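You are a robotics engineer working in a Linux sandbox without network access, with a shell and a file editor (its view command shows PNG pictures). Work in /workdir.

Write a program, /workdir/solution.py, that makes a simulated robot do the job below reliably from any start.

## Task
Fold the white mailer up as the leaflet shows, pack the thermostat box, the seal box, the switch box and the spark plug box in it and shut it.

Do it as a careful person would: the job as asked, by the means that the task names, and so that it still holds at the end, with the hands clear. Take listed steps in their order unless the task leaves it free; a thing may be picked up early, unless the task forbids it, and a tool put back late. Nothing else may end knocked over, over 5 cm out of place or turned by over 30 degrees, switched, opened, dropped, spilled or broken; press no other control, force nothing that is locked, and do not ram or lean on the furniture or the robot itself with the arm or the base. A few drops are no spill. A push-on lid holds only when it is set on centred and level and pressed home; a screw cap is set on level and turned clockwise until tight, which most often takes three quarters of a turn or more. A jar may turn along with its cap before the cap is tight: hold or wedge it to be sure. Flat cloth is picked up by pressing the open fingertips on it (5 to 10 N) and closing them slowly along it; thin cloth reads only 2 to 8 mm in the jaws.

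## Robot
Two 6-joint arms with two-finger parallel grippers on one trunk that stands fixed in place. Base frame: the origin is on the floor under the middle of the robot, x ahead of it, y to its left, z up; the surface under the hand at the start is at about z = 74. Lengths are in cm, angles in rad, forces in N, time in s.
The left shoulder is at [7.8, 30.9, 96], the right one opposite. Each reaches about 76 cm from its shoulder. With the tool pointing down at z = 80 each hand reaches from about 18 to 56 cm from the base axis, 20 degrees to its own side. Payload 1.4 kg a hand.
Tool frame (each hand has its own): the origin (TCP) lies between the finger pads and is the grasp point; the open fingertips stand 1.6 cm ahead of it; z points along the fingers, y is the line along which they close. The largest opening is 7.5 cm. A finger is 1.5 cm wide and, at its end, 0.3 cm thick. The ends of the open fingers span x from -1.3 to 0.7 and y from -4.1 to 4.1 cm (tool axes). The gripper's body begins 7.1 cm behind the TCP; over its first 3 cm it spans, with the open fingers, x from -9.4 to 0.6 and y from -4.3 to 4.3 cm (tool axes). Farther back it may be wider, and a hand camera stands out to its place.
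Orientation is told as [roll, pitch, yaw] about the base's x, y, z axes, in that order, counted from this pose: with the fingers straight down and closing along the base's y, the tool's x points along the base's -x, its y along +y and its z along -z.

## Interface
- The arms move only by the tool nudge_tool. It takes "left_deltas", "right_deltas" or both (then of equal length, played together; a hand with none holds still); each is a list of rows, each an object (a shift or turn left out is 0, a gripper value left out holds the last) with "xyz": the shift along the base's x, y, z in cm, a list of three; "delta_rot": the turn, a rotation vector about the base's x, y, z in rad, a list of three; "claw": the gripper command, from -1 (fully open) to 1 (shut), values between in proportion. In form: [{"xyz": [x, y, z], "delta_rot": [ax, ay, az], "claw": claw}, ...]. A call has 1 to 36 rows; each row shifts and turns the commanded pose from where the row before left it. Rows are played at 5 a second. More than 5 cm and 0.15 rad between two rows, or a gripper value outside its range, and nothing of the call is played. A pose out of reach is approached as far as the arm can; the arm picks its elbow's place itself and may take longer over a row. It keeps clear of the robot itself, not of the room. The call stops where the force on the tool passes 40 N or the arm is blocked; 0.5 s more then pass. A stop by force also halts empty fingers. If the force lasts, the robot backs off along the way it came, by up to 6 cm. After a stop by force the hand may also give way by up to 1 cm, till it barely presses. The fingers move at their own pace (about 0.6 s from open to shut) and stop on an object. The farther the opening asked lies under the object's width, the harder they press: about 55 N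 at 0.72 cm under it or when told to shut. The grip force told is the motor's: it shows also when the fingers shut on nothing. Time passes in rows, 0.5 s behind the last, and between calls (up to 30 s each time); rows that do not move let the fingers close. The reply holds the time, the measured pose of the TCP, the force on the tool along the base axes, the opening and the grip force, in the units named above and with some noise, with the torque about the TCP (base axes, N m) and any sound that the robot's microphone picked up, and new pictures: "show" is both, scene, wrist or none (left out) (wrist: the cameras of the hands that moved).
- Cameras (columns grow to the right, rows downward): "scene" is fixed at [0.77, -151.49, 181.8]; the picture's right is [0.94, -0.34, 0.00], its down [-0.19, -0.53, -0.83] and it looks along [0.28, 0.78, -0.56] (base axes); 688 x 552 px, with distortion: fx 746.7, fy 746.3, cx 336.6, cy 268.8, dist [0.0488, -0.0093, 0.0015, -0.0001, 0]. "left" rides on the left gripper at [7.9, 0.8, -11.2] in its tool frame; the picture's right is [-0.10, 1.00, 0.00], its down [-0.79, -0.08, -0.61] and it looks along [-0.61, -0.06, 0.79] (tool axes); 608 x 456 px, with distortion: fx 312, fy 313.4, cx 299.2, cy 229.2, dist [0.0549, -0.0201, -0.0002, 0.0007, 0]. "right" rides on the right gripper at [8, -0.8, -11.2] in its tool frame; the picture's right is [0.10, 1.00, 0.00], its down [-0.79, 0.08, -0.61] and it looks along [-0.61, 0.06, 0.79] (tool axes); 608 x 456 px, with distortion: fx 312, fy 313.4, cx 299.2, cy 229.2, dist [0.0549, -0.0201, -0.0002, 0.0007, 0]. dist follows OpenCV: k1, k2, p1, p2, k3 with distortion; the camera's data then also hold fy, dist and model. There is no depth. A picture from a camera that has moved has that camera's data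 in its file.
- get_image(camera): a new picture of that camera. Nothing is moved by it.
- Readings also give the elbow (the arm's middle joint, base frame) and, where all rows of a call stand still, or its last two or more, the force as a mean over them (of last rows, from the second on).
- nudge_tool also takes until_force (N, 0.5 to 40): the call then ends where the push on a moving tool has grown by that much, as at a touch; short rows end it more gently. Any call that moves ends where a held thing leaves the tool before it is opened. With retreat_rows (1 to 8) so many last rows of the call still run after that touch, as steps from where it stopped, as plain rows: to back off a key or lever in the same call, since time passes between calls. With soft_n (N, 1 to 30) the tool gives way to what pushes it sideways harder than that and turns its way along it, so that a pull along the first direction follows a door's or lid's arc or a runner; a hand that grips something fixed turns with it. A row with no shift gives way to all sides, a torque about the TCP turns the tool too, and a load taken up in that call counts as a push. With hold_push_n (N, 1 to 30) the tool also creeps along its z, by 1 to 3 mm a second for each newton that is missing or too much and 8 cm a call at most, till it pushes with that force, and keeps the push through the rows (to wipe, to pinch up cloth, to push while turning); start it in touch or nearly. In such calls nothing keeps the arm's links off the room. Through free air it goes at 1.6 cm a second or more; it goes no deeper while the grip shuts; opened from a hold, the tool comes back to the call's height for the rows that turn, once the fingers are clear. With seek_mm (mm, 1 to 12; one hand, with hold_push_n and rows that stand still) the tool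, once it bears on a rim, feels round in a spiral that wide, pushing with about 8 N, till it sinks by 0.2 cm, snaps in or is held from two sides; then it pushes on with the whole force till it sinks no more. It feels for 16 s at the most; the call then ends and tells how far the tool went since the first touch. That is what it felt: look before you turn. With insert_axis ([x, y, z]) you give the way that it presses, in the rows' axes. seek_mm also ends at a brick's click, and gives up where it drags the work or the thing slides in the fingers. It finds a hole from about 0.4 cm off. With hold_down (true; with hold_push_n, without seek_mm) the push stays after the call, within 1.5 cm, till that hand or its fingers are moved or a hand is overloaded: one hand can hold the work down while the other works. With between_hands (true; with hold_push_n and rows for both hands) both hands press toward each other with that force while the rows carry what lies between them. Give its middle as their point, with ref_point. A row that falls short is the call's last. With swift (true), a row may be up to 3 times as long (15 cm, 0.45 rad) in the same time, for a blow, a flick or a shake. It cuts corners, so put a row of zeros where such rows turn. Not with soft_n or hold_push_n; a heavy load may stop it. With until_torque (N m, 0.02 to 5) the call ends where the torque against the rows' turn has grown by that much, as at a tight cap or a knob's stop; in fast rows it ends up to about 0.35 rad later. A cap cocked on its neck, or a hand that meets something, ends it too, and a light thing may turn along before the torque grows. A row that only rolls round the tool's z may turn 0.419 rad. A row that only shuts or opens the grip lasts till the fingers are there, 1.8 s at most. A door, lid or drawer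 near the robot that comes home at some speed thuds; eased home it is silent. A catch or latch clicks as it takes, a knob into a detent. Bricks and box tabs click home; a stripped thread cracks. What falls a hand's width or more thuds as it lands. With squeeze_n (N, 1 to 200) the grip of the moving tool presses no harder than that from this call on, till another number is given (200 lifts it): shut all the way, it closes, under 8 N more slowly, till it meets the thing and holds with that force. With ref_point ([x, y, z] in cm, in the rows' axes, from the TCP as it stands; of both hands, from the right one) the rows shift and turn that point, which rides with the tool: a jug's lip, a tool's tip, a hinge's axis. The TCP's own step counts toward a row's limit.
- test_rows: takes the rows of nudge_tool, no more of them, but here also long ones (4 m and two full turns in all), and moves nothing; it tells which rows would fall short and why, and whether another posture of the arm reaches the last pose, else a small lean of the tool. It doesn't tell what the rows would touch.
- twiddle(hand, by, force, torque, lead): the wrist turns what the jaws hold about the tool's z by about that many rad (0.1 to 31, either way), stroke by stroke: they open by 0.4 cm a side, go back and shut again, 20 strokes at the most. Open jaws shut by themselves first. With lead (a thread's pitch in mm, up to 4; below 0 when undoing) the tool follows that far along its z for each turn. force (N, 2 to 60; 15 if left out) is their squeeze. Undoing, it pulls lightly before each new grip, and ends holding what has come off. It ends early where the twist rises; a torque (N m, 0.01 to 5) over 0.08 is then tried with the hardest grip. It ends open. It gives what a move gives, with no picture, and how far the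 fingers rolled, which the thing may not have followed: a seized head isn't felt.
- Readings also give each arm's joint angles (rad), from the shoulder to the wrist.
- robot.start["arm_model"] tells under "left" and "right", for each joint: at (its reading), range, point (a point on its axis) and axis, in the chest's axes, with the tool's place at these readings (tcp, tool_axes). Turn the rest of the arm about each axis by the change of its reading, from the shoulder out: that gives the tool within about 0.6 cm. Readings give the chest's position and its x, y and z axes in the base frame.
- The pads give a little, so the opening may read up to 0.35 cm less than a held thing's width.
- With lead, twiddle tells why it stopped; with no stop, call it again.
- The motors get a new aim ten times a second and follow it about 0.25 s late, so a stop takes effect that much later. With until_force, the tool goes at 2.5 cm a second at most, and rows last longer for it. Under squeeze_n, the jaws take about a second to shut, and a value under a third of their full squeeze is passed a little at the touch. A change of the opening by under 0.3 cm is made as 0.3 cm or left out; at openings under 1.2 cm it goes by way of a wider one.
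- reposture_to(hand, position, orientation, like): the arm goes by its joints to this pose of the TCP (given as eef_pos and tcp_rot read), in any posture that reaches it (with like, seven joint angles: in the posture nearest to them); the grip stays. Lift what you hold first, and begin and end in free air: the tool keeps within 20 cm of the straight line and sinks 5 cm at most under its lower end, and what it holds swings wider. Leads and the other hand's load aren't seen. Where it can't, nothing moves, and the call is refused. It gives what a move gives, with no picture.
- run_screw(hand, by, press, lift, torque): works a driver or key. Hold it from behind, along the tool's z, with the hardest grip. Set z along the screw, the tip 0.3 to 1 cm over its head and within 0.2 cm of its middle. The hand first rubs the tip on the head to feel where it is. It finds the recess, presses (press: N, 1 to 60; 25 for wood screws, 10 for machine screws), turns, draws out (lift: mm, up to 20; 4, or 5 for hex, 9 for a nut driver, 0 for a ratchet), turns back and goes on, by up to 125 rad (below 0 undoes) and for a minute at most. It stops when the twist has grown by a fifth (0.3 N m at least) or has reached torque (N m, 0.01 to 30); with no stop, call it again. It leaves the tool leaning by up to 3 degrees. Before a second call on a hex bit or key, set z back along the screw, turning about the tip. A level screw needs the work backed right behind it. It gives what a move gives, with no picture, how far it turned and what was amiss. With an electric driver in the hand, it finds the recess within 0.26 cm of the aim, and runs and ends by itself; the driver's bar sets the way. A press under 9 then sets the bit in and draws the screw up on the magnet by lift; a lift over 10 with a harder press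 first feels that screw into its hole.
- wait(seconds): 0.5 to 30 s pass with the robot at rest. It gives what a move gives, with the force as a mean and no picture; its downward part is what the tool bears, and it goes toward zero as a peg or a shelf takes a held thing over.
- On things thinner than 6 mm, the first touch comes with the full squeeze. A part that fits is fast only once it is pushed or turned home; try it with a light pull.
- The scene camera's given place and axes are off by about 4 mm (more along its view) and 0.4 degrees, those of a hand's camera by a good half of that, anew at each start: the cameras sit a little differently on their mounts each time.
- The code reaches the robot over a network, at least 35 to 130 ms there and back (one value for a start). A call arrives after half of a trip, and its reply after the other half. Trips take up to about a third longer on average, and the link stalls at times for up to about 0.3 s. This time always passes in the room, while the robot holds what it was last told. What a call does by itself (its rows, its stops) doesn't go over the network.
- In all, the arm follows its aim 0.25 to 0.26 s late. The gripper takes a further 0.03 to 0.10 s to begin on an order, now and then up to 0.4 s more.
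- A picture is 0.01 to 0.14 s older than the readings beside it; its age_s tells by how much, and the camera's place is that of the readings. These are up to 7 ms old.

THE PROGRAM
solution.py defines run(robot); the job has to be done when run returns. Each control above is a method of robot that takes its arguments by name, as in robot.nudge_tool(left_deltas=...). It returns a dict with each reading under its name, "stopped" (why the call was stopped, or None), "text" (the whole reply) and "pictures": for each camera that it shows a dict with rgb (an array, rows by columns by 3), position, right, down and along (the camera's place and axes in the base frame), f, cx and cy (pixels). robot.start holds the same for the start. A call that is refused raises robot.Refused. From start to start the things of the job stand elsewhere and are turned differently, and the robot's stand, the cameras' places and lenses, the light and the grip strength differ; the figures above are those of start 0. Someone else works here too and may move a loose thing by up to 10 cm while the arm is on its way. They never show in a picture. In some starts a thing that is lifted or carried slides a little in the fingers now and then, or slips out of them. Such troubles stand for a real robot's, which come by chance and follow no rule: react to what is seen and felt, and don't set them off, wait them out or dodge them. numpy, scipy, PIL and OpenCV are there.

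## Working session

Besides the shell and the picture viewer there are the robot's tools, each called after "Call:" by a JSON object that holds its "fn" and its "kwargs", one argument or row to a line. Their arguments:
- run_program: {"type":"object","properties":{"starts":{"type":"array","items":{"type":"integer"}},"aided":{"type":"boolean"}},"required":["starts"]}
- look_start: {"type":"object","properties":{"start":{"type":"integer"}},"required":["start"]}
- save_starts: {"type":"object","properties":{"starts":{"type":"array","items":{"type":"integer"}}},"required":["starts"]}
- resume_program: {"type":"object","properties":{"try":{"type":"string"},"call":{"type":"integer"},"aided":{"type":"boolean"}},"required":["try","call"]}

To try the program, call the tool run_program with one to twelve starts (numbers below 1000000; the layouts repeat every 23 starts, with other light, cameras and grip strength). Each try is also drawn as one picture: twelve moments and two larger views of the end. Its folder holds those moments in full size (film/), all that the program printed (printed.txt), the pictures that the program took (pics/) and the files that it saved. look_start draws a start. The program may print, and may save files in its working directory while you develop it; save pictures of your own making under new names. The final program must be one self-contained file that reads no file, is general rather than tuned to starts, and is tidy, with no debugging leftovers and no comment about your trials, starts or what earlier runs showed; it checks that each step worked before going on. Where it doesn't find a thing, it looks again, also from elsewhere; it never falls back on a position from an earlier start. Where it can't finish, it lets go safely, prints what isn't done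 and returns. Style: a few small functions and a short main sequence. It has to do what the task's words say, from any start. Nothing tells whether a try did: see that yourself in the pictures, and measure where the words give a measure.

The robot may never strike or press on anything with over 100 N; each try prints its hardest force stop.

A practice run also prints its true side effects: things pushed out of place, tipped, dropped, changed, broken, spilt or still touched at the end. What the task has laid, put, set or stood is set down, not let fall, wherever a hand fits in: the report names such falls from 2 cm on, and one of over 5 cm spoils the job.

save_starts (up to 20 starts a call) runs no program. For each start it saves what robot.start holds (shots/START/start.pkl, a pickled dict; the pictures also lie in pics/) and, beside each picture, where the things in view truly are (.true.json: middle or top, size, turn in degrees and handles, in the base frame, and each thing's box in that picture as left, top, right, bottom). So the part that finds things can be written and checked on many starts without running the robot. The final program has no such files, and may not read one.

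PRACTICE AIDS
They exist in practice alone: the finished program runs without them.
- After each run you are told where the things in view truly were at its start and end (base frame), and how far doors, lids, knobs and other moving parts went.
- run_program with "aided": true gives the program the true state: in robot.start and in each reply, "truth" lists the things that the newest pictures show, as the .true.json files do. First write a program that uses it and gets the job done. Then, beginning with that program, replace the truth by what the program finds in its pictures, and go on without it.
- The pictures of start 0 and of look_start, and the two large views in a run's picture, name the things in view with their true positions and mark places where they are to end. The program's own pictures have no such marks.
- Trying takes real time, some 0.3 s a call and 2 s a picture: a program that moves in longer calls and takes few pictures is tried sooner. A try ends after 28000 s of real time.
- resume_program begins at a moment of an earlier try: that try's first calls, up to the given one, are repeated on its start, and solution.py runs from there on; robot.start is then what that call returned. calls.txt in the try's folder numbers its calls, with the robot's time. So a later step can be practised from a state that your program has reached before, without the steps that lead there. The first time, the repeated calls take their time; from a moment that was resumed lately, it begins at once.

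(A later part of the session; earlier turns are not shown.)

Call:
{"fn": "run_program", "kwargs": {
  "starts": [1104,1105,1106,1107,1108,1109]
}}

```text
start 1104: the program ran to its end; ended at 997 s after 617 calls; force stops 0; side effects: none; picture: runs/078_start1104/film.png
truly, at the start (base frame, cm): white mailer middle [48.7, -4.3, 74.1], turned 39.0 degrees; thermostat box middle [61.3, 17.5, 75.3], turned 8.0 degrees; white mailer inside top [48.4, -4.0, 74.3], turned 39.0 degrees; seal box middle [56.7, 28.8, 74.9], turned -98.0 degrees; switch box middle [51.9, -43.5, 75.3], turned -19.0 degrees; spark plug box middle [41.0, -53.7, 75.1], turned -59.0 degrees; white mailer tuck flap middle [33.8, 13.8, 74.1], turned to -0.0 degrees (shut 90.0, open 0.0); white mailer left inner wall middle [34.6, -15.8, 74.1], turned to -0.0 degrees (shut 90.0, open 0.0); white mailer lid middle [38.6, 8.0, 74.1], turned to -0.0 degrees (shut 90.0, open 0.0); white mailer left lid wing middle [31.0, 1.8, 74.1], turned to 0.0 degrees (shut 90.0, open 0.0); white mailer left wall top middle [37.1, -13.8, 74.1], turned to -0.0 degrees (shut 90.0, open 0.0); white mailer left outer wall middle [39.6, -11.8, 74.1], turned to -0.0 degrees (shut 90.0, open 0.0); white mailer left front ear middle [45.4, -17.2, 74.1], turned to -0.0 degrees (shut 90.0, open 0.0); white mailer back wall middle [43.6, 1.9, 74.1], turned to -0.0 degrees (shut 90.0, open 0.0); white mailer right lid wing middle [46.2, 14.3, 74.1], turned to 0.0 degrees (shut 90.0, open 0.0); white mailer left back ear middle [35.4, -5.0, 74.1], turned to 0.0 degrees (shut 90.0, open 0.0)
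truly, at the end (base frame, cm): white mailer left wall top middle [40.3, 10.5, 80.0], turned to 82.8 degrees (shut 90.0, open 0.0); white mailer right wall top middle [39.7, -6.6, 80.0], turned to 83.7 degrees (shut 90.0, open 0.0); white mailer left outer wall middle [40.4, 10.8, 77.1], turned to 89.6 degrees (shut 90.0, open 0.0); white mailer left inner wall middle [40.3, 10.1, 77.2], turned to 96.4 degrees (shut 90.0, open 0.0); white mailer left lid wing middle [40.4, 9.3, 77.6], turned to 99.0 degrees (shut 90.0, open 0.0); white mailer right outer wall middle [39.7, -6.9, 77.1], turned to 89.5 degrees (shut 90.0, open 0.0); white mailer right lid wing middle [39.8, -5.8, 77.6], turned to 89.0 degrees (shut 90.0, open 0.0); white mailer right inner wall middle [39.7, -6.2, 77.2], turned to 95.5 degrees (shut 90.0, open 0.0); white mailer lid middle [40.0, 1.9, 79.7], turned to 91.4 degrees (shut 90.0, open 0.0); white mailer front wall middle [34.8, 2.1, 77.0], turned to 89.2 degrees (shut 90.0, open 0.0); white mailer tuck flap middle [35.1, 2.1, 76.9], turned to 88.1 degrees (shut 90.0, open 0.0); white mailer back wall middle [45.1, 1.7, 77.1], turned to 91.2 degrees (shut 90.0, open 0.0); nail brush middle [60.9, -45.0, 75.7], turned -85.0 degrees
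truly, parts that move: white mailer tuck flap turns from 90 (shut) to 0 (open) degrees: -0 at the start, -0 to 116.4 on the way, 88.1 at the end; white mailer left inner wall turns from 90 (shut) to 0 (open) degrees: -0 at the start, -0 to 108.5 on the way, 96.4 at the end; white mailer lid turns from 90 (shut) to 0 (open) degrees: -0 at the start, -12.6 to 91.4 on the way, 91.4 at the end; white mailer left lid wing turns from 90 (shut) to 0 (open) degrees: 0 at the start, -0.5 to 171.6 on the way, 99 at the end; white mailer left wall top turns from 90 (shut) to 0 (open) degrees: -0 at the start, -0 to 98.2 on the way, 82.8 at the end; white mailer left outer wall turns from 90 (shut) to 0 (open) degrees: -0 at the start, -0 to 89.9 on the way, 89.6 at the end; white mailer left front ear turns from 90 (shut) to 0 (open) degrees: -0 at the start, -22.5 to 157.9 on the way, 89.4 at the end; white mailer back wall turns from 90 (shut) to 0 (open) degrees: -0 at the start, -0 to 153.6 on the way, 91.2 at the end

start 1105: the program ran to its end; ended at 1079 s after 652 calls; force stops 0; side effects: none; picture: runs/078_start1105/film.png
truly, at the start (base frame, cm): white mailer middle [49.1, -5.1, 74.1], turned -63.0 degrees; thermostat box middle [38.8, 33.1, 75.3], turned -150.0 degrees; white mailer inside top [49.5, -4.9, 74.3], turned -63.0 degrees; seal box middle [66.0, 22.7, 74.9], turned 33.0 degrees; switch box middle [49.0, -29.2, 75.3], turned 60.0 degrees; spark plug box middle [37.1, -30.9, 75.1], turned 148.0 degrees; white mailer left front ear middle [37.2, 0.9, 74.1], turned to -0.0 degrees (shut 90.0, open 0.0); white mailer left inner wall middle [40.9, 11.1, 74.1], turned to -0.0 degrees (shut 90.0, open 0.0); white mailer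 left wall top middle [42.3, 8.3, 74.1], turned to -0.0 degrees (shut 90.0, open 0.0); white mailer left outer wall middle [43.8, 5.4, 74.1], turned to -0.0 degrees (shut 90.0, open 0.0); white mailer front wall middle [42.0, -8.7, 74.1], turned to 0.0 degrees (shut 90.0, open 0.0); white mailer left back ear middle [51.3, 8.1, 74.1], turned to 0.0 degrees (shut 90.0, open 0.0); white mailer right front ear middle [47.0, -18.2, 74.1], turned to -0.0 degrees (shut 90.0, open 0.0); white mailer back wall middle [56.3, -1.4, 74.1], turned to -0.0 degrees (shut 90.0, open 0.0); white mailer left lid wing middle [58.9, 10.9, 74.1], turned to 0.0 degrees (shut 90.0, open 0.0); white mailer right outer wall middle [54.5, -15.5, 74.1], turned to -0.0 degrees (shut 90.0, open 0.0)
truly, at the end (base frame, cm): white mailer left wall top middle [40.1, 10.5, 80.0], turned to 81.2 degrees (shut 90.0, open 0.0); white mailer right wall top middle [41.2, -6.5, 80.0], turned to 81.9 degrees (shut 90.0, open 0.0); white mailer left outer wall middle [40.1, 10.8, 77.1], turned to 89.6 degrees (shut 90.0, open 0.0); white mailer left inner wall middle [40.1, 10.1, 77.2], turned to 98.0 degrees (shut 90.0, open 0.0); white mailer left lid wing middle [40.3, 9.4, 77.6], turned to 97.6 degrees (shut 90.0, open 0.0); white mailer right outer wall middle [41.2, -6.8, 77.1], turned to 89.6 degrees (shut 90.0, open 0.0); white mailer right inner wall middle [41.1, -6.1, 77.2], turned to 97.3 degrees (shut 90.0, open 0.0); white mailer right lid wing middle [41.2, -5.3, 77.6], turned to 98.7 degrees (shut 90.0, open 0.0); white mailer lid middle [40.7, 2.0, 79.7], turned to 91.5 degrees (shut 90.0, open 0.0); white mailer front wall middle [35.4, 1.7, 77.0], turned to 89.2 degrees (shut 90.0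, open 0.0); white mailer tuck flap middle [35.7, 1.7, 76.9], turned to 88.1 degrees (shut 90.0, open 0.0); white mailer back wall middle [45.7, 2.3, 77.1], turned to 91.2 degrees (shut 90.0, open 0.0); nail brush middle [60.9, -35.0, 75.7], turned -85.0 degrees
truly, parts that move: white mailer left front ear turns from 90 (shut) to 0 (open) degrees: -0 at the start, -14.7 to 157.4 on the way, 89.4 at the end; white mailer left inner wall turns from 90 (shut) to 0 (open) degrees: -0 at the start, -0 to 110.8 on the way, 98 at the end; white mailer left wall top turns from 90 (shut) to 0 (open) degrees: -0 at the start, -0.1 to 98.1 on the way, 81.2 at the end; white mailer left outer wall turns from 90 (shut) to 0 (open) degrees: -0 at the start, -0 to 90 on the way, 89.6 at the end; white mailer front wall turns from 90 (shut) to 0 (open) degrees: 0 at the start, 0 to 141.8 on the way, 89.2 at the end; white mailer left back ear turns from 90 (shut) to 0 (open) degrees: 0 at the start, -60.9 to 160.5 on the way, 89.5 at the end; white mailer right front ear turns from 90 (shut) to 0 (open) degrees: -0 at the start, -14.7 to 157.9 on the way, 89.4 at the end; white mailer back wall turns from 90 (shut) to 0 (open) degrees: -0 at the start, -0.1 to 155.7 on the way, 91.2 at the end

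start 1106: the program ran to its end; ended at 886 s after 558 calls; force stops 0; side effects: none; picture: runs/078_start1106/film.png
truly, at the start (base frame, cm): white mailer middle [45.1, 6.9, 74.1], turned 176.0 degrees; thermostat box middle [56.4, 34.7, 75.3], turned -3.0 degrees; white mailer inside top [45.1, 6.5, 74.3], turned 176.0 degrees; seal box middle [35.0, 37.4, 74.9], turned 155.0 degrees; switch box middle [50.3, -29.3, 75.3], turned -33.0 degrees; spark plug box middle [59.8, -43.9, 75.1], turned 169.0 degrees; white mailer right front ear middle [34.9, 15.5, 74.1], turned to -0.0 degrees (shut 90.0, open 0.0); white mailer right wall top middle [30.2, 7.9, 74.1], turned to -0.0 degrees (shut 90.0, open 0.0); white mailer right inner wall middle [27.0, 8.1, 74.1], turned to -0.0 degrees (shut 90.0, open 0.0); white mailer right outer wall middle [33.4, 7.7, 74.1], turned to -0.0 degrees (shut 90.0, open 0.0); white mailer front wall middle [45.6, 14.9, 74.1], turned to 0.0 degrees (shut 90.0, open 0.0); white mailer right back ear middle [33.9, -0.3, 74.1], turned to 0.0 degrees (shut 90.0, open 0.0); white mailer back wall middle [44.6, -1.1, 74.1], turned to -0.0 degrees (shut 90.0, open 0.0); white mailer right lid wing middle [34.3, -8.4, 74.1], turned to 0.0 degrees (shut 90.0, open 0.0); white mailer left front ear middle [56.3, 14.1, 74.1], turned to -0.0 degrees (shut 90.0, open 0.0); white mailer tuck flap middle [43.6, -16.5, 74.1], turned to -0.0 degrees (shut 90.0, open 0.0)
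truly, at the end (base frame, cm): white mailer right wall top middle [41.6, -8.9, 80.0], turned to 80.4 degrees (shut 90.0, open 0.0); white mailer left wall top middle [42.6, 8.1, 80.0], turned to 81.7 degrees (shut 90.0, open 0.0); white mailer right outer wall middle [41.6, -9.2, 77.1], turned to 89.6 degrees (shut 90.0, open 0.0); white mailer right inner wall middle [41.6, -8.5, 77.2], turned to 98.8 degrees (shut 90.0, open 0.0); white mailer left outer wall middle [42.6, 8.4, 77.1], turned to 89.6 degrees (shut 90.0, open 0.0); white mailer right lid wing middle [41.8, -7.8, 77.6], turned to 96.9 degrees (shut 90.0, open 0.0); white mailer left inner wall middle [42.5, 7.7, 77.2], turned to 97.6 degrees (shut 90.0, open 0.0); white mailer left lid wing middle [42.6, 7.0, 77.6], turned to 98.6 degrees (shut 90.0, open 0.0); white mailer lid middle [42.1, -0.4, 79.7], turned to 91.5 degrees (shut 90.0, open 0.0); white mailer front wall middle [36.9, -0.1, 77.0], turned to 89.3 degrees (shut 90.0, open 0.0); white mailer tuck flap middle [37.2, -0.1, 76.9], turned to 88.1 degrees (shut 90.0, open 0.0); white mailer back wall middle [47.2, -0.7, 77.1], turned to 91.2 degrees (shut 90.0, open 0.0); nail brush middle [60.9, -35.0, 75.7], turned -85.0 degrees
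truly, parts that move: white mailer right front ear turns from 90 (shut) to 0 (open) degrees: -0 at the start, -17.3 to 153.6 on the way, 89.4 at the end; white mailer right wall top turns from 90 (shut) to 0 (open) degrees: -0 at the start, -0 to 98.1 on the way, 80.4 at the end; white mailer right inner wall turns from 90 (shut) to 0 (open) degrees: -0 at the start, -0 to 109 on the way, 98.8 at the end; white mailer right outer wall turns from 90 (shut) to 0 (open) degrees: -0 at the start, -0 to 89.9 on the way, 89.6 at the end; white mailer front wall turns from 90 (shut) to 0 (open) degrees: 0 at the start, 0 to 142.6 on the way, 89.3 at the end; white mailer right back ear turns from 90 (shut) to 0 (open) degrees: 0 at the start, -51.4 to 152.4 on the way, 89.5 at the end; white mailer back wall turns from 90 (shut) to 0 (open) degrees: -0 at the start, -0 to 152.9 on the way, 91.2 at the end; white mailer right lid wing turns from 90 (shut) to 0 (open) degrees: 0 at the start, -0.6 to 169.2 on the way, 96.9 at the end

start 1107: the program ran to its end; ended at 995 s after 619 calls; force stops 0; side effects: none; picture: runs/078_start1107/film.png
truly, at the start (base frame, cm): white mailer middle [49.9, 5.4, 74.1], turned 110.0 degrees; thermostat box middle [52.1, 24.6, 75.3], turned -96.0 degrees; white mailer inside top [49.5, 5.3, 74.3], turned 110.0 degrees; seal box middle [62.4, 26.3, 74.9], turned -100.0 degrees; switch box middle [37.8, -17.3, 75.3], turned 65.0 degrees; spark plug box middle [51.7, -38.8, 75.1], turned -155.0 degrees; white mailer left lid wing middle [38.3, -9.3, 74.1], turned to 0.0 degrees (shut 90.0, open 0.0); white mailer tuck flap middle [27.9, -2.6, 74.1], turned to -0.0 degrees (shut 90.0, open 0.0); white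 mailer lid middle [34.9, -0.1, 74.1], turned to -0.0 degrees (shut 90.0, open 0.0); white mailer left back ear middle [46.2, -7.4, 74.1], turned to 0.0 degrees (shut 90.0, open 0.0); white mailer back wall middle [42.3, 2.7, 74.1], turned to -0.0 degrees (shut 90.0, open 0.0); white mailer right lid wing middle [31.5, 9.1, 74.1], turned to 0.0 degrees (shut 90.0, open 0.0); white mailer left outer wall middle [53.9, -5.6, 74.1], turned to -0.0 degrees (shut 90.0, open 0.0); white mailer left wall top middle [55.1, -8.6, 74.1], turned to -0.0 degrees (shut 90.0, open 0.0); white mailer left inner wall middle [56.1, -11.6, 74.1], turned to -0.0 degrees (shut 90.0, open 0.0); white mailer right back ear middle [38.8, 12.8, 74.1], turned to 0.0 degrees (shut 90.0, open 0.0)
truly, at the end (base frame, cm): white mailer left wall top middle [41.9, 10.5, 80.0], turned to 83.3 degrees (shut 90.0, open 0.0); white mailer right wall top middle [40.6, -6.5, 80.0], turned to 80.7 degrees (shut 90.0, open 0.0); white mailer left outer wall middle [41.9, 10.8, 77.1], turned to 89.6 degrees (shut 90.0, open 0.0); white mailer left inner wall middle [41.8, 10.1, 77.2], turned to 95.9 degrees (shut 90.0, open 0.0); white mailer left lid wing middle [41.9, 9.3, 77.6], turned to 99.7 degrees (shut 90.0, open 0.0); white mailer right outer wall middle [40.6, -6.8, 77.1], turned to 89.6 degrees (shut 90.0, open 0.0); white mailer right inner wall middle [40.6, -6.1, 77.2], turned to 98.5 degrees (shut 90.0, open 0.0); white mailer right lid wing middle [40.8, -5.4, 77.6], turned to 96.7 degrees (shut 90.0, open 0.0); white mailer lid middle [41.3, 2.0, 79.7], turned to 91.5 degrees (shut 90.0, open 0.0); white mailer front wall middle [36.0, 2.4, 77.0], turned to 89.2 degrees (shut 90.0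, open 0.0); white mailer tuck flap middle [36.3, 2.4, 76.9], turned to 88.0 degrees (shut 90.0, open 0.0); white mailer back wall middle [46.3, 1.6, 77.1], turned to 91.2 degrees (shut 90.0, open 0.0); nail brush middle [60.9, -40.0, 75.7], turned -85.0 degrees
truly, parts that move: white mailer left lid wing turns from 90 (shut) to 0 (open) degrees: 0 at the start, 0 to 172 on the way, 99.7 at the end; white mailer tuck flap turns from 90 (shut) to 0 (open) degrees: -0 at the start, -0 to 116.3 on the way, 88 at the end; white mailer lid turns from 90 (shut) to 0 (open) degrees: -0 at the start, -14.3 to 91.5 on the way, 91.5 at the end; white mailer left back ear turns from 90 (shut) to 0 (open) degrees: 0 at the start, -59.5 to 139.3 on the way, 89.5 at the end; white mailer back wall turns from 90 (shut) to 0 (open) degrees: -0 at the start, -0.1 to 155.2 on the way, 91.2 at the end; white mailer right lid wing turns from 90 (shut) to 0 (open) degrees: 0 at the start, -0.2 to 169 on the way, 96.7 at the end; white mailer left outer wall turns from 90 (shut) to 0 (open) degrees: -0 at the start, -0 to 90.4 on the way, 89.6 at the end; white mailer left wall top turns from 90 (shut) to 0 (open) degrees: -0 at the start, -0 to 98.2 on the way, 83.3 at the end

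start 1108: the program ran to its end; ended at 302 s after 219 calls; force stops 0; side effects: none; picture: runs/078_start1108/film.png
truly, at the start (base frame, cm): white mailer middle [46.0, -11.7, 74.1], turned -146.0 degrees; thermostat box middle [40.1, 29.8, 75.3], turned 40.0 degrees; white mailer inside top [46.2, -12.0, 74.3], turned -146.0 degrees; seal box middle [36.1, 10.7, 74.9], turned -91.0 degrees; switch box middle [37.8, -31.7, 75.3], turned 127.0 degrees; spark plug box middle [30.8, -39.3, 75.1], turned -169.0 degrees; white mailer right inner wall middle [31.0, -21.9, 74.1], turned to -0.0 degrees (shut 90.0, open 0.0); white mailer right wall top middle [33.6, -20.1, 74.1], turned to -0.0 degrees (shut 90.0, open 0.0); white mailer right outer wall middle [36.3, -18.3, 74.1], turned to -0.0 degrees (shut 90.0, open 0.0); white mailer right back ear middle [41.6, -24.2, 74.1], turned to 0.0 degrees (shut 90.0, open 0.0); white mailer right front ear middle [32.7, -11.2, 74.1], turned to -0.0 degrees (shut 90.0, open 0.0); white mailer front wall middle [41.5, -5.0, 74.1], turned to 0.0 degrees (shut 90.0, open 0.0); white mailer right lid wing middle [46.9, -30.4, 74.1], turned to 0.0 degrees (shut 90.0, open 0.0); white mailer left front ear middle [50.4, 0.9, 74.1], turned to -0.0 degrees (shut 90.0, open 0.0); white mailer back wall middle [50.5, -18.3, 74.1], turned to -0.0 degrees (shut 90.0, open 0.0); white mailer lid middle [55.0, -24.9, 74.1], turned to -0.0 degrees (shut 90.0, open 0.0)
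truly, at the end (base frame, cm): white mailer middle [39.7, -3.6, 74.2], turned -178.0 degrees; thermostat box middle [41.6, 26.3, 76.6], turned 42.0 degrees; white mailer inside top [39.7, -4.0, 74.3], turned -178.0 degrees; seal box middle [39.3, 46.4, 74.9], turned 28.0 degrees; switch box middle [51.1, -47.3, 75.3], turned 158.0 degrees; spark plug box middle [30.8, -39.3, 75.1], turned -169.0 degrees; white mailer right lid wing middle [30.5, -19.9, 74.2], turned to 0.1 degrees (shut 90.0, open 0.0); white mailer lid middle [40.3, -19.5, 74.1], turned to 0.0 degrees (shut 90.0, open 0.0); white mailer tuck flap middle [40.6, -27.0, 74.2], turned to 0.2 degrees (shut 90.0, open 0.0); white mailer right back ear middle [29.3, -11.9, 74.2], turned to 0.0 degrees (shut 90.0, open 0.0); white mailer back wall middle [40.0, -11.7, 74.2], turned to -0.0 degrees (shut 90.0, open 0.0); white mailer left lid wing middle [50.1, -19.2, 74.2], turned to 0.1 degrees (shut 90.0, open 0.0); white mailer front wall middle [39.4, 4.4, 74.2], turned to -0.0 degrees (shut 90.0, open 0.0); white mailer right front ear middle [28.7, 3.9, 74.2], turned to 0.0 degrees (shut 90.0, open 0.0); white mailer right outer wall middle [28.0, -4.0, 74.2], turned to 0.0 degrees (shut 90.0, open 0.0); white mailer left back ear middle [50.7, -11.1, 74.2], turned to 0.2 degrees (shut 90.0, open 0.0)
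truly, parts that move: white mailer right inner wall turns from 90 (shut) to 0 (open) degrees: -0 at the start, -0 to -0 on the way, 0 at the end; white mailer right wall top turns from 90 (shut) to 0 (open) degrees: -0 at the start, -0 to -0 on the way, 0 at the end; white mailer right outer wall turns from 90 (shut) to 0 (open) degrees: -0 at the start, -0 to -0 on the way, 0 at the end; white mailer right back ear turns from 90 (shut) to 0 (open) degrees: 0 at the start, 0 to 0 on the way, 0 at the end; white mailer right front ear turns from 90 (shut) to 0 (open) degrees: -0 at the start, -0 to -0 on the way, 0 at the end; white mailer front wall turns from 90 (shut) to 0 (open) degrees: 0 at the start, -0.1 to 0 on the way, -0 at the end; white mailer right lid wing turns from 90 (shut) to 0 (open) degrees: 0 at the start, 0 to 0.1 on the way, 0.1 at the end; white mailer left front ear turns from 90 (shut) to 0 (open) degrees: -0 at the start, -0 to -0 on the way, 0 at the end
Stopped: the thermostat box is not to be seen. Not done: make room, fold the back wall, fold the front wall, fold the first side, turn to the other side, fold the second side, pack the thermostat box, pack the switch box, pack the seal box, pack the spark plug box, fold the left wing, fold the right wing, fold the tuck flap, shut the lid

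start 1109: the program ran to its end; ended at 1072 s after 656 calls; force stops 0; side effects: none; picture: runs/078_start1109/film.png
truly, at the start (base frame, cm): white mailer middle [48.0, 2.9, 74.1], turned 108.0 degrees; thermostat box middle [45.6, 27.1, 75.3], turned -176.0 degrees; white mailer inside top [47.6, 2.8, 74.3], turned 108.0 degrees; seal box middle [62.6, 31.8, 74.9], turned -177.0 degrees; switch box middle [45.1, -21.2, 75.3], turned -170.0 degrees; spark plug box middle [42.5, -37.5, 75.1], turned 20.0 degrees; white mailer left lid wing middle [35.7, -11.3, 74.1], turned to 0.0 degrees (shut 90.0, open 0.0); white mailer tuck flap middle [25.6, -4.2, 74.1], turned to -0.0 degrees (shut 90.0, open 0.0); white mailer lid middle [32.8, -1.9, 74.1], turned to -0.0 degrees (shut 90.0, open 0.0); white mailer left back ear middle [43.7, -9.7, 74.1], turned to 0.0 degrees (shut 90.0, open 0.0); white mailer back wall middle [40.3, 0.5, 74.1], turned to -0.0 degrees (shut 90.0, open 0.0); white mailer right lid wing middle [29.8, 7.4, 74.1], turned to 0.0 degrees (shut 90.0, open 0.0); white mailer left outer wall middle [51.5, -8.3, 74.1], turned to -0.0 degrees (shut 90.0, open 0.0); white mailer left wall top middle [52.5, -11.4, 74.1], turned to -0.0 degrees (shut 90.0, open 0.0); white mailer left inner wall middle [53.4, -14.4, 74.1], turned to -0.0 degrees (shut 90.0, open 0.0); white mailer right back ear middle [37.2, 10.8, 74.1], turned to 0.0 degrees (shut 90.0, open 0.0)
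truly, at the end (base frame, cm): white mailer left wall top middle [39.6, 9.6, 80.0], turned to 79.7 degrees (shut 90.0, open 0.0); white mailer right wall top middle [39.1, -7.4, 80.0], turned to 81.8 degrees (shut 90.0, open 0.0); white mailer left outer wall middle [39.6, 9.9, 77.1], turned to 89.6 degrees (shut 90.0, open 0.0); white mailer left lid wing middle [39.7, 8.8, 77.6], turned to 89.0 degrees (shut 90.0, open 0.0); white mailer left inner wall middle [39.6, 9.2, 77.3], turned to 99.5 degrees (shut 90.0, open 0.0); white mailer right outer wall middle [39.1, -7.8, 77.1], turned to 89.6 degrees (shut 90.0, open 0.0); white mailer right inner wall middle [39.1, -7.1, 77.2], turned to 97.4 degrees (shut 90.0, open 0.0); white mailer right lid wing middle [39.2, -6.4, 77.6], turned to 94.7 degrees (shut 90.0, open 0.0); white mailer lid middle [39.4, 1.1, 79.7], turned to 91.4 degrees (shut 90.0, open 0.0); white mailer front wall middle [34.1, 1.2, 77.0], turned to 89.2 degrees (shut 90.0, open 0.0); white mailer tuck flap middle [34.4, 1.2, 76.9], turned to 88.1 degrees (shut 90.0, open 0.0); white mailer back wall middle [44.4, 0.9, 77.1], turned to 91.2 degrees (shut 90.0, open 0.0); nail brush middle [60.9, -35.0, 75.7], turned -85.0 degrees
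truly, parts that move: white mailer left lid wing turns from 90 (shut) to 0 (open) degrees: 0 at the start, 0 to 168.4 on the way, 89 at the end; white mailer tuck flap turns from 90 (shut) to 0 (open) degrees: -0 at the start, -0 to 144.4 on the way, 88.1 at the end; white mailer lid turns from 90 (shut) to 0 (open) degrees: -0 at the start, -13.8 to 91.4 on the way, 91.4 at the end; white mailer left back ear turns from 90 (shut) to 0 (open) degrees: 0 at the start, -56.8 to 141 on the way, 89.5 at the end; white mailer back wall turns from 90 (shut) to 0 (open) degrees: -0 at the start, -0 to 154.4 on the way, 91.2 at the end; white mailer right lid wing turns from 90 (shut) to 0 (open) degrees: 0 at the start, -0.4 to 165.5 on the way, 94.7 at the end; white mailer left outer wall turns from 90 (shut) to 0 (open) degrees: -0 at the start, -0 to 90.4 on the way, 89.6 at the end; white mailer left wall top turns from 90 (shut) to 0 (open) degrees: -0 at the start, -0 to 87.9 on the way, 79.7 at the end
```

```bash
cd /workdir && sed -n 76,245p src/4_room.py; cat runs/078_start1108/calls.txt | awk '{printf "%s:%s:%s ", $1,$2,substr($4,1,1)}' | cut -c1-3000
```

```text
def find(bot, boxes):
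    """Find these boxes on the table; returns the views that it took."""
    views = scan(bot, bot.arms, SIDE_VIEWS)
    if not all([box.find(views) for box in boxes]):
        views += scan(bot, bot.arms, LOOKOUTS)
        for box in boxes:
            if not box.find(views):
                raise Stuck(f'the {box.name} is not to be seen')
    return views


def nearest_arm(bot, box):
    return bot.left if box.place[1] > 0 else bot.right


def box_grip(place, R, z=0.8, back=0, **options):
    return Step(planar(*place), V(0, 0, z) - back * R[:, 2] * (1, 1, 0), R, **options)


def reaches(arm, mailer, place, R):
    """Whether the arm gets to a box here, with its camera clear of the trunk and of a standing lid."""
    x, y, _ = tf(box_grip(place, R).T, [9, 0, -13.5])
    return (x > 19.5 and (abs(y) > 18 or mailer.angle['back'] < 35)
            and all(arm.solve(box_grip(place, R, *where).T, 0.02) is not None for where in ((0.8, 0), (9.5, 0), (9, 7))))


def grasps(arm, mailer, box, leans, period):
    """Tool axes, in the box's frame, with which the arm can take it."""
    headings = sorted(range(0, 360, period), key=lambda heading: abs(wrap(box.place[2] + heading - arm.bearing(box.place))))
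    holds = [aim(heading, lean) for lean in leans for heading in headings]
    return [R for R in holds if reaches(arm, mailer, box.place, R)]


def pick(bot, arm, box, R):
    """Take a box with these tool axes in its frame, and lift it a little."""
    hover, width = box_grip(box.place, R, 9, 7, w=OPEN), box.size @ np.abs(R[:, 1])
    bot.travel({arm: hover})
    view = bot.view(arm)
    there = box.find([view], 0.42) or bot.retrying and box.near(view)
    if not there or np.any(V(*gap(hover.T, box_grip(box.place, R, 9, 7).T)) > (2.5, 0.3)):
        return False
    bot.move(arm, box_grip(box.place, R, 5, 1, w=width + 2.6), box_grip(box.place, R), speed=7, free=True)
    if gap(arm.tip(arm.q), arm.tip(arm.goal))[0] > 0.7:
        bot.settle(arm)
    bot.grip(arm, 0, squeeze=10)
    if abs(arm.opening - width) > 0.8:
        raise Stuck(f'the {box.name} is not in the fingers')
    arm.taken_at = box_grip(box.place, R)
    rise(bot, [arm], 5)
    return True


def release(bot, arm, by=1.1):
    arm.taken_at = None
    bot.grip(arm, min(OPEN, arm.opening + by))


def set_down(bot, arm, grip):
    bot.travel({arm: lifted(grip, 4.2)}, speed=14)
    bot.move(arm, lifted(grip, -0.05), speed=5)
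    release(bot, arm, 2.6)
    rise(bot, [arm], 9)


def work_place(mailer):
    """The flat blank is worked on with the lid to that side which is nearer."""
    side = np.sign(np.cos(mailer.place[2] * D))
    return V(39.5, 3 * side, mailer.place[2] + wrap(90 - 90 * side - mailer.place[2]))


def on_the_way(mailer, point, margin):
    """Whether the blank passes within margin of a point as it is slid to its place."""
    for share in np.linspace(0, 1, 12):
        place = mailer.place + share * (work_place(mailer) - mailer.place)
        x, y, _ = tf(inv(planar(*place)), [*point[:2], TABLE])
        if any(cv2.pointPolygonTest(np.float32(outline), (x, y), True) > -margin
               for *_, outline in PANELS.values()):
            return True
    return False


def depth_in_work_zone(mailer, point, margin):
    x, y = point[0], point[1] * np.sign(work_place(mailer)[1])
    return max(0, *(min(x - x0, x1 - x, y - y0, y1 - y) + margin for x0, x1, y0, y1 in WORK_ZONES))


def clear_radius(views, point):
    """How far round a point the table is seen to be bare."""
    radii = np.arange(0, 12.0, 0.5)
    rings = np.array([[[point[0] + r * np.cos(t), point[1] + r * np.sin(t), TABLE]
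                       for t in np.arange(48) * np.pi / 24] for r in radii])
    bare = np.any([view.sample(view.stuff, rings) < 0.5 for view in views], 0)
    return radii[np.argmax(np.r_[bare.mean(1)[:-1] < 0.97, True])]


def park(bot, mailer, box, views, dislike):
    """Set a box down on a bare spot that is little disliked, turned so that it can be packed."""
    arm, spots = nearest_arm(bot, box), []
    for x in range(37, 64, 2):
        for y in range(-47, -14, 2):
            p = tf(arm.own, [x, y, 0])
            room = clear_radius(views, p) - box.radius
            if room > 1.2:
                spots.append((dislike(p) - min(room, 3) + x / 4, V(p[0], p[1], arm.bearing(p))))
    holds = grasps(arm, mailer, box, (25, 46, 10, -5), 90 if box.size[0] < 6.5 else 180)
    for _, spot in sorted(spots, key=lambda spot: spot[0]):
        for R, turn in itertools.product(holds, (0, 180, 25, -25, 155, -155)):
            if (reaches(arm, mailer, spot + V(0, 0, turn), R)
                    and reaches(arm, mailer, spot, aim(wrap(2 * turn) / 2, box.lean))):
                if not pick(bot, arm, box, R):
                    return False
                box.place = spot + V(0, 0, turn)
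                set_down(bot, arm, box_grip(box.place, R))
                return True
    raise Stuck(f'there is no room for the {box.name}')


def make_room(bot, mailer, boxes, sliding):
    """Park the boxes that are in the way of the sliding blank, or else, once, of the folding hands."""
    def dislike(box, p, margin):
        depth = depth_in_work_zone(mailer, p, box.radius + margin - 2)
        return 100 * on_the_way(mailer, p, box.radius + margin) + min(45, 8 * (depth > 0) + 5 * depth)

    borne = dict.fromkeys(boxes, 50 * sliding)
    for _ in range(8):
        views = find(bot, boxes)
        box = next((box for box in boxes if dislike(box, box.place, 1) > borne[box]), None)
        if box is None:
            return
        if park(bot, mailer, box, views, lambda p: dislike(box, p, 2)):
            borne[box] = 50
    raise Stuck('the boxes are in the way')


def drag(bot, mailer, place):
    """Slide the flat blank under the shut fingertips of both hands."""
    start, end = planar(*mailer.place), planar(*place)
    across = between(start, end, 0.5)[1, :3]
    spots = {arm: way * min(12.5, 9.3 / max(-way[1], 0.01)) + V(0, 0, THICK)
             for arm, way in zip(bot.arms, (across, -across))}

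    def at(arm, share, z=0, press=0, pull=0):
        p, ahead = (tf(between(start, end, s), spots[arm]) for s in (share, share + 0.01))
        lean = np.clip((np.linalg.norm((p - arm.points[0])[:2]) - 36) * 1.3, 5, 42)
        push = pull * (ahead - p) / np.linalg.norm(ahead - p) - V(0, 0, press)
        return Step(WORLD, p + V(0, 0, z), aim(arm.bearing(p), lean, -arm.bearing(p)), push, w=0)

    bot.travel({arm: at(arm, 0, 7) for arm in spots})
    mailer.see([bot.view(arm) for arm in spots])
    if np.linalg.norm(start[:2, 3] - mailer.place[:2]) < 2:
        bot.both({arm: [at(arm, 0, 1.5)] for arm in spots}, speed=7, rest=0)
        bot.both({arm: [at(arm, 0), at(arm, 0, 0, 6), at(arm, 0, 0, 12)] for arm in spots}, rest=0)
        for shares in (np.linspace(0, 0.9, 10), [1], [1]):
            bot.firmly({arm: [at(arm, share, 0, 12, 6) for share in shares] for arm in spots}, most=6, speed=7)
        rise(bot, bot.arms, 8)
        mailer.touched(3, place)


def position(bot, mailer, boxes):
    """Bring the blank to where both hands reach all of its flaps, with the boxes out of their way."""
    make_room(bot, mailer, boxes, sliding=True)
    for _ in range(7):
        look(bot, mailer)
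        change = work_place(mailer) - mailer.place
        if np.all(np.abs(change) < (1.5, 2, 7)):
            return make_room(bot, mailer, boxes, sliding=False)
        drag(bot, mailer, mailer.place + change * min(1.05, 55 / (abs(change[2]) + 1)))
    raise Stuck('the blank does not slide to its place')
1:3.0:n 2:3.1:g 3:3.3:g 4:5.8:n 5:5.9:g 6:9.2:n 7:9.3:g 8:11.8:n 9:12.0:g 10:16.3:n 11:16.4:g 12:19.7:n 13:19.8:g 14:23.7:n 15:23.9:g 16:28.6:n 17:28.7:g 18:32.4:n 19:34.2:n 20:34.4:g 21:37.7:n 22:37.8:g 23:40.3:n 24:40.4:g 25:44.8:n 26:44.9:g 27:48.2:n 28:48.3:g 29:52.2:n 30:52.4:g 31:57.1:n 32:57.2:g 33:61.0:n 34:63.4:n 35:63.5:g 36:63.7:g 37:66.3:n 38:66.5:g 39:66.6:g 40:71.8:n 41:71.9:g 42:74.4:n 43:76.8:n 44:79.2:n 45:79.7:n 46:80.5:n 47:81.8:n 48:84.8:n 49:85.6:n 50:86.5:r 51:87.3:r 52:90.3:n 53:90.5:g 54:90.6:g 55:93.2:n 56:93.3:g 57:93.4:g 58:96.1:n 59:96.2:g 60:96.3:g 61:101.6:n 62:101.7:g 63:104.2:n 64:106.4:n 65:107.7:n 66:110.9:n 67:112.8:n 68:114.0:n 69:115.6:n 70:119.3:n 71:119.4:g 72:119.5:g 73:122.2:n 74:122.3:g 75:122.5:g 76:126.5:n 77:126.6:g 78:129.4:n 79:131.4:n 80:132.6:n 81:138.7:n 82:140.5:n 83:141.7:n 84:143.4:n 85:147.7:n 86:147.8:g 87:148.0:g 88:150.6:n 89:150.7:g 90:150.9:g 91:154.3:n 92:154.4:g 93:154.6:g 94:157.6:n 95:157.7:g 96:157.8:g 97:159.4:n 98:161.1:n 99:165.9:n 100:167.2:n 101:168.2:n 102:170.1:n 103:172.7:n 104:172.8:g 105:172.9:g 106:175.9:n 107:176.0:g 108:176.2:g 109:177.8:n 110:179.4:n 111:182.5:n 112:183.5:n 113:184.5:n 114:186.5:n 115:189.1:n 116:189.2:g 117:189.4:g 118:191.9:n 119:192.1:g 120:192.2:g 121:194.9:n 122:195.0:g 123:195.1:g 124:199.3:n 125:199.4:g 126:201.9:n 127:203.1:n 128:204.4:n 129:205.6:n 130:206.8:n 131:212.7:n 132:213.5:n 133:216.6:n 134:217.4:n 135:221.0:n 136:221.1:g 137:221.3:g 138:223.9:n 139:224.0:g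 140:224.1:g 141:226.8:n 142:226.9:g 143:227.0:g 144:230.5:n 145:230.6:g 146:230.8:g 147:232.7:n 148:232.8:g 149:232.9:g 150:236.2:n 151:236.3:g 152:236.4:g 153:237.6:n 154:238.4:n 155:240.9:n 156:241.0:g 157:241.1:g 158:243.3:n 159:243.4:g 160:243.6:g 161:246.2:n 162:246.4:g 163:246.5:g 164:250.0:n 165:250.1:g 166:250.2:g 167:252.1:n 168:252.2:g 169:252.3:g 170:255.6:n 171:255.7:g 172:255.9:g 173:257.1:n 174:257.9:n 175:260.3:n 176:260.5:g 177:260.6:g 178:262.8:n 179:262.9:g 180:263.0:g 181:265.7:n 182:265.8:g 183:265.9:g 184:269.4:n 185:269.5:g 186:269.7:g 187:271.6:n 188:271.7:g 189:271.8:g 190:275.3:n 191:275.4:g 192:275.5:g 193:276.7:n 194:277.6:n 195:280.1:n 196:280.2:g 197:280.4:g 198:282.7:n 199:282.9:g 200:283.0:g 201:285.6:n 202:285.8:g 203:285.9:g 204:289.4:n 205:289.5:g 206:289.6:g 207:291.5:n 208:291.6:g 209:291.8:g 210:295.0:n 211:295.1:g 212:295.3:g 213:296.5:n 214:297.3:n 215:299.8:n 216:300.0:g 217:300.1:g 218:301.1:n 219:301.9:n 
```

View /workdir/runs/078_start1108/film.png

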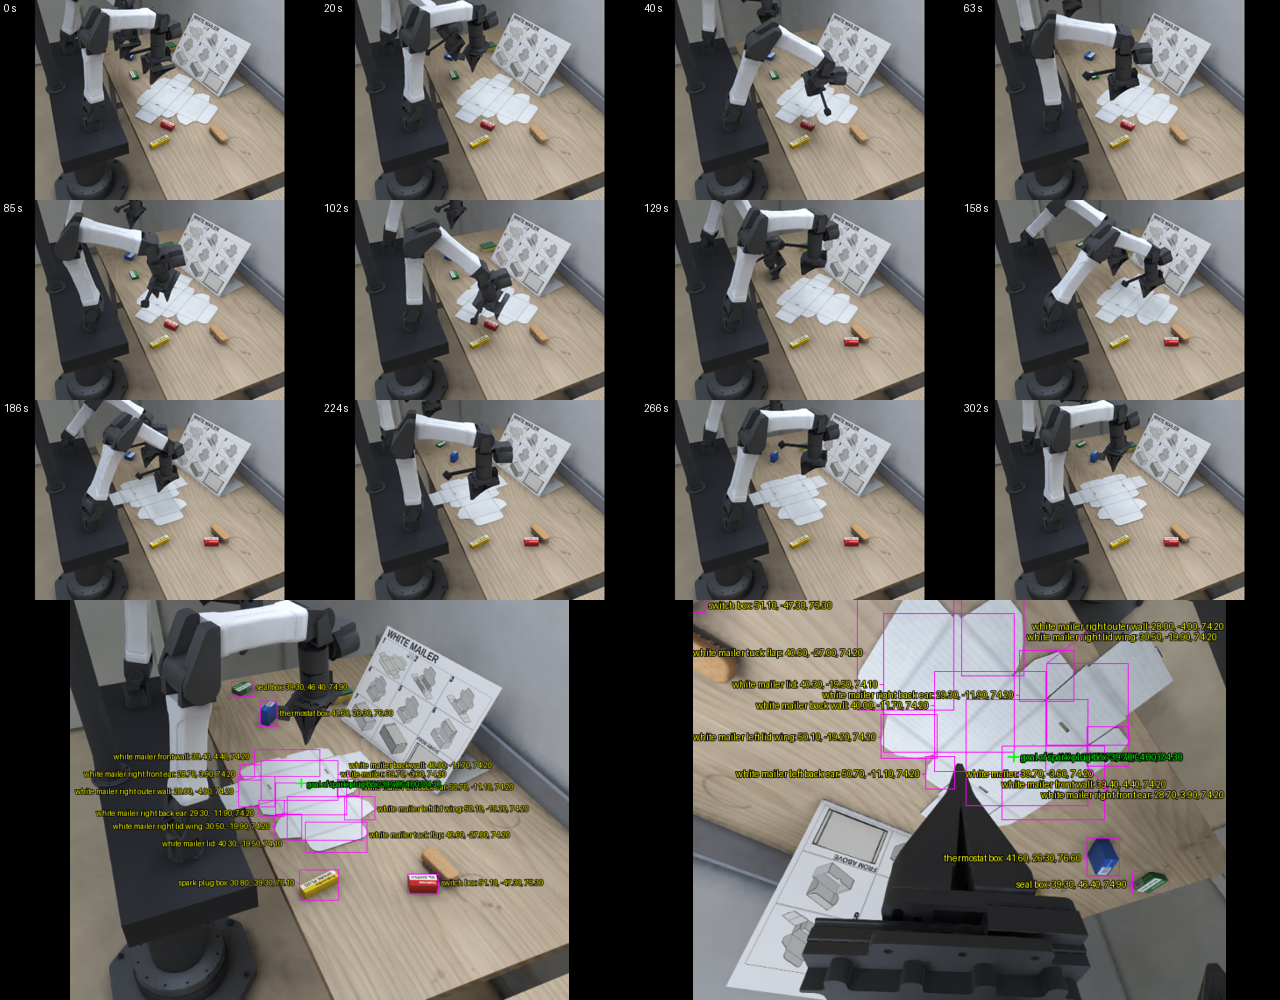

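```bash
cd /workdir && STOP='fold the back' ./build dev; sed -n 1,75p src/6_pack.py
```

```text
# ---------------------------------------------------------------- packing and shutting

def work_from(mailer, arm):
    """Let the tray's +x side be this arm's."""
    mailer.face(-arm.own[:3, 1])


def shows(views, mailer, box):
    """Whether a box is seen inside the tray."""
    points = [tf(inv(mailer.pose), p) for view in views for p in box.patches(view, box.spot[3] + box.size[2])]
    return any(abs(x) < 8 and abs(y) < 5 for x, y, _ in points)


def fetch(bot, mailer, box):
    """Take a box as it is to be held in the tray; one that lies awkwardly is first set down anew."""
    for _ in range(4):
        views = find(bot, [box])
        arm = nearest_arm(bot, box)
        holds = grasps(arm, mailer, box, [box.lean], box.period)
        if not holds:
            park(bot, mailer, box, views, lambda p: 100 * (abs(p[1]) < 27))
        elif pick(bot, arm, box, holds[0]):
            return arm
    raise Stuck(f'the {box.name} cannot be taken')


def pack(bot, mailer, box):
    """Set a box down at its spot in the tray, on the side of the arm that brings it."""
    arm = fetch(bot, mailer, box)
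    work_from(mailer, arm)
    entry, x, y, z = box.spot

    def at(*p):
        return Step(mailer.pose, V(*p), Rx(17) @ aim(180, box.lean) if box.lean < 30 else aim(90, box.lean))

    bot.travel({arm: at(21, -4, 5)}, speed=14)
    bot.move(arm, at(17, -4, 5), at(15, -4, 9.5), speed=10, free=True)
    check_place(bot, mailer, arm)
    bot.move(arm, at(entry, -2, 9.5), at(entry, y - 0.5, 8), at(entry, y, z + 2.1), at(x, y, z + 2.1),
             speed=10, free=True)
    bot.settle(arm)
    bot.move(arm, at(x, y, z + 0.75 + 0.3 * (box.lean < 30)), speed=4)
    release(bot, arm)
    bot.move(arm, at(x, y - 1.5, 9), at(x + 6, -6, 12), speed=12, rest=0)
    mailer.touched(0.2)
    return shows(look(bot, mailer), mailer, box)


def tuck_grip(mailer, out=1.6, tuck=None, lid=None, **options):
    """The fingers on both faces of the tuck flap, so far out from its crease."""
    angles = mailer.angle | {name: angle for name, angle in (('tuck', tuck), ('lid', lid)) if angle is not None}
    slope = angles['back'] - 90 + angles['lid'] + angles['tuck']
    return Step(mailer.pose, tf(folded(angles)['tuck'], (2.5, 20.91 + out, 0.15)), Rx(slope) @ aim(180, 28), **options)


def take_tuck(bot, mailer, arm):
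    """Grip the tuck flap from the +x side and press the tray down by it."""
    approach(bot, mailer, arm, lambda: tuck_grip(mailer, 9, w=5))
    bot.move(arm, tuck_grip(mailer), speed=7, free=True)
    bot.grip(arm, 0, squeeze=40)
    if not 0.1 < arm.opening < 0.6:
        raise Stuck('the tuck flap is not in the fingers')
    bot.move(arm, tuck_grip(mailer, push=(0, 0, -10), rows=3))
    mailer.touched(0.3)


def leave_tuck(bot, mailer, arm):
    bot.move(arm, here(arm), rest=0)
    bot.grip(arm, 4)
    bot.move(arm, tuck_grip(mailer, 9), speed=12, rest=0)


def fold_wing(bot, mailer, arm):
    holder = bot.other(arm)
    work_from(mailer, holder)
```

Call:
{"fn": "run_program", "kwargs": {
  "starts": [1108],
  "aided": true
}}

```text
start 1108: the program ran to its end; ended at 213 s after 132 calls; force stops 0; side effects: none; picture: runs/079_start1108/film.png
truly, at the start (base frame, cm): white mailer middle [46.0, -11.7, 74.1], turned -146.0 degrees; thermostat box middle [40.1, 29.8, 75.3], turned 40.0 degrees; white mailer inside top [46.2, -12.0, 74.3], turned -146.0 degrees; seal box middle [36.1, 10.7, 74.9], turned -91.0 degrees; switch box middle [37.8, -31.7, 75.3], turned 127.0 degrees; spark plug box middle [30.8, -39.3, 75.1], turned -169.0 degrees; white mailer right inner wall middle [31.0, -21.9, 74.1], turned to -0.0 degrees (shut 90.0, open 0.0); white mailer right wall top middle [33.6, -20.1, 74.1], turned to -0.0 degrees (shut 90.0, open 0.0); white mailer right outer wall middle [36.3, -18.3, 74.1], turned to -0.0 degrees (shut 90.0, open 0.0); white mailer right back ear middle [41.6, -24.2, 74.1], turned to 0.0 degrees (shut 90.0, open 0.0); white mailer right front ear middle [32.7, -11.2, 74.1], turned to -0.0 degrees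 (shut 90.0, open 0.0); white mailer front wall middle [41.5, -5.0, 74.1], turned to 0.0 degrees (shut 90.0, open 0.0); white mailer right lid wing middle [46.9, -30.4, 74.1], turned to 0.0 degrees (shut 90.0, open 0.0); white mailer left front ear middle [50.4, 0.9, 74.1], turned to -0.0 degrees (shut 90.0, open 0.0); white mailer back wall middle [50.5, -18.3, 74.1], turned to -0.0 degrees (shut 90.0, open 0.0); white mailer lid middle [55.0, -24.9, 74.1], turned to -0.0 degrees (shut 90.0, open 0.0)
truly, at the end (base frame, cm): white mailer middle [39.9, -3.6, 74.2], turned -177.0 degrees; thermostat box middle [48.4, 42.7, 75.3], turned 17.0 degrees; white mailer inside top [39.9, -4.0, 74.3], turned -177.0 degrees; seal box middle [38.9, 46.7, 74.9], turned 28.0 degrees; switch box middle [50.5, -49.6, 75.6], turned 158.0 degrees; spark plug box middle [37.3, -47.6, 75.1], turned 150.0 degrees; white mailer lid middle [40.6, -19.5, 74.2], turned to -0.0 degrees (shut 90.0, open 0.0); white mailer tuck flap middle [40.9, -27.1, 74.2], turned to 0.0 degrees (shut 90.0, open 0.0); white mailer right lid wing middle [30.8, -20.0, 74.2], turned to 0.1 degrees (shut 90.0, open 0.0); white mailer back wall middle [40.2, -11.7, 74.2], turned to -0.0 degrees (shut 90.0, open 0.0); white mailer left lid wing middle [50.4, -19.1, 74.2], turned to 0.1 degrees (shut 90.0, open 0.0); white mailer right back ear middle [29.5, -12.0, 74.2], turned to 0.1 degrees (shut 90.0, open 0.0); white mailer left back ear middle [50.9, -11.0, 74.2], turned to 0.1 degrees (shut 90.0, open 0.0); white mailer front wall middle [39.5, 4.4, 74.2], turned to -0.0 degrees (shut 90.0, open 0.0); white mailer left front ear middle [50.2, 4.8, 74.2], turned to 0.0 degrees (shut 90.0, open 0.0);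 white mailer right front ear middle [28.8, 3.8, 74.2], turned to 0.0 degrees (shut 90.0, open 0.0)
truly, parts that move: white mailer right inner wall turns from 90 (shut) to 0 (open) degrees: -0 at the start, -0 to -0 on the way, -0 at the end; white mailer right wall top turns from 90 (shut) to 0 (open) degrees: -0 at the start, -0 to -0 on the way, 0 at the end; white mailer right outer wall turns from 90 (shut) to 0 (open) degrees: -0 at the start, -0 to -0 on the way, 0 at the end; white mailer right back ear turns from 90 (shut) to 0 (open) degrees: 0 at the start, 0 to 0.1 on the way, 0.1 at the end; white mailer right front ear turns from 90 (shut) to 0 (open) degrees: -0 at the start, -0 to -0 on the way, 0 at the end; white mailer front wall turns from 90 (shut) to 0 (open) degrees: 0 at the start, -0.1 to 0 on the way, -0 at the end; white mailer right lid wing turns from 90 (shut) to 0 (open) degrees: 0 at the start, 0 to 0.1 on the way, 0.1 at the end; white mailer left front ear turns from 90 (shut) to 0 (open) degrees: -0 at the start, -0 to -0 on the way, 0 at the end
```

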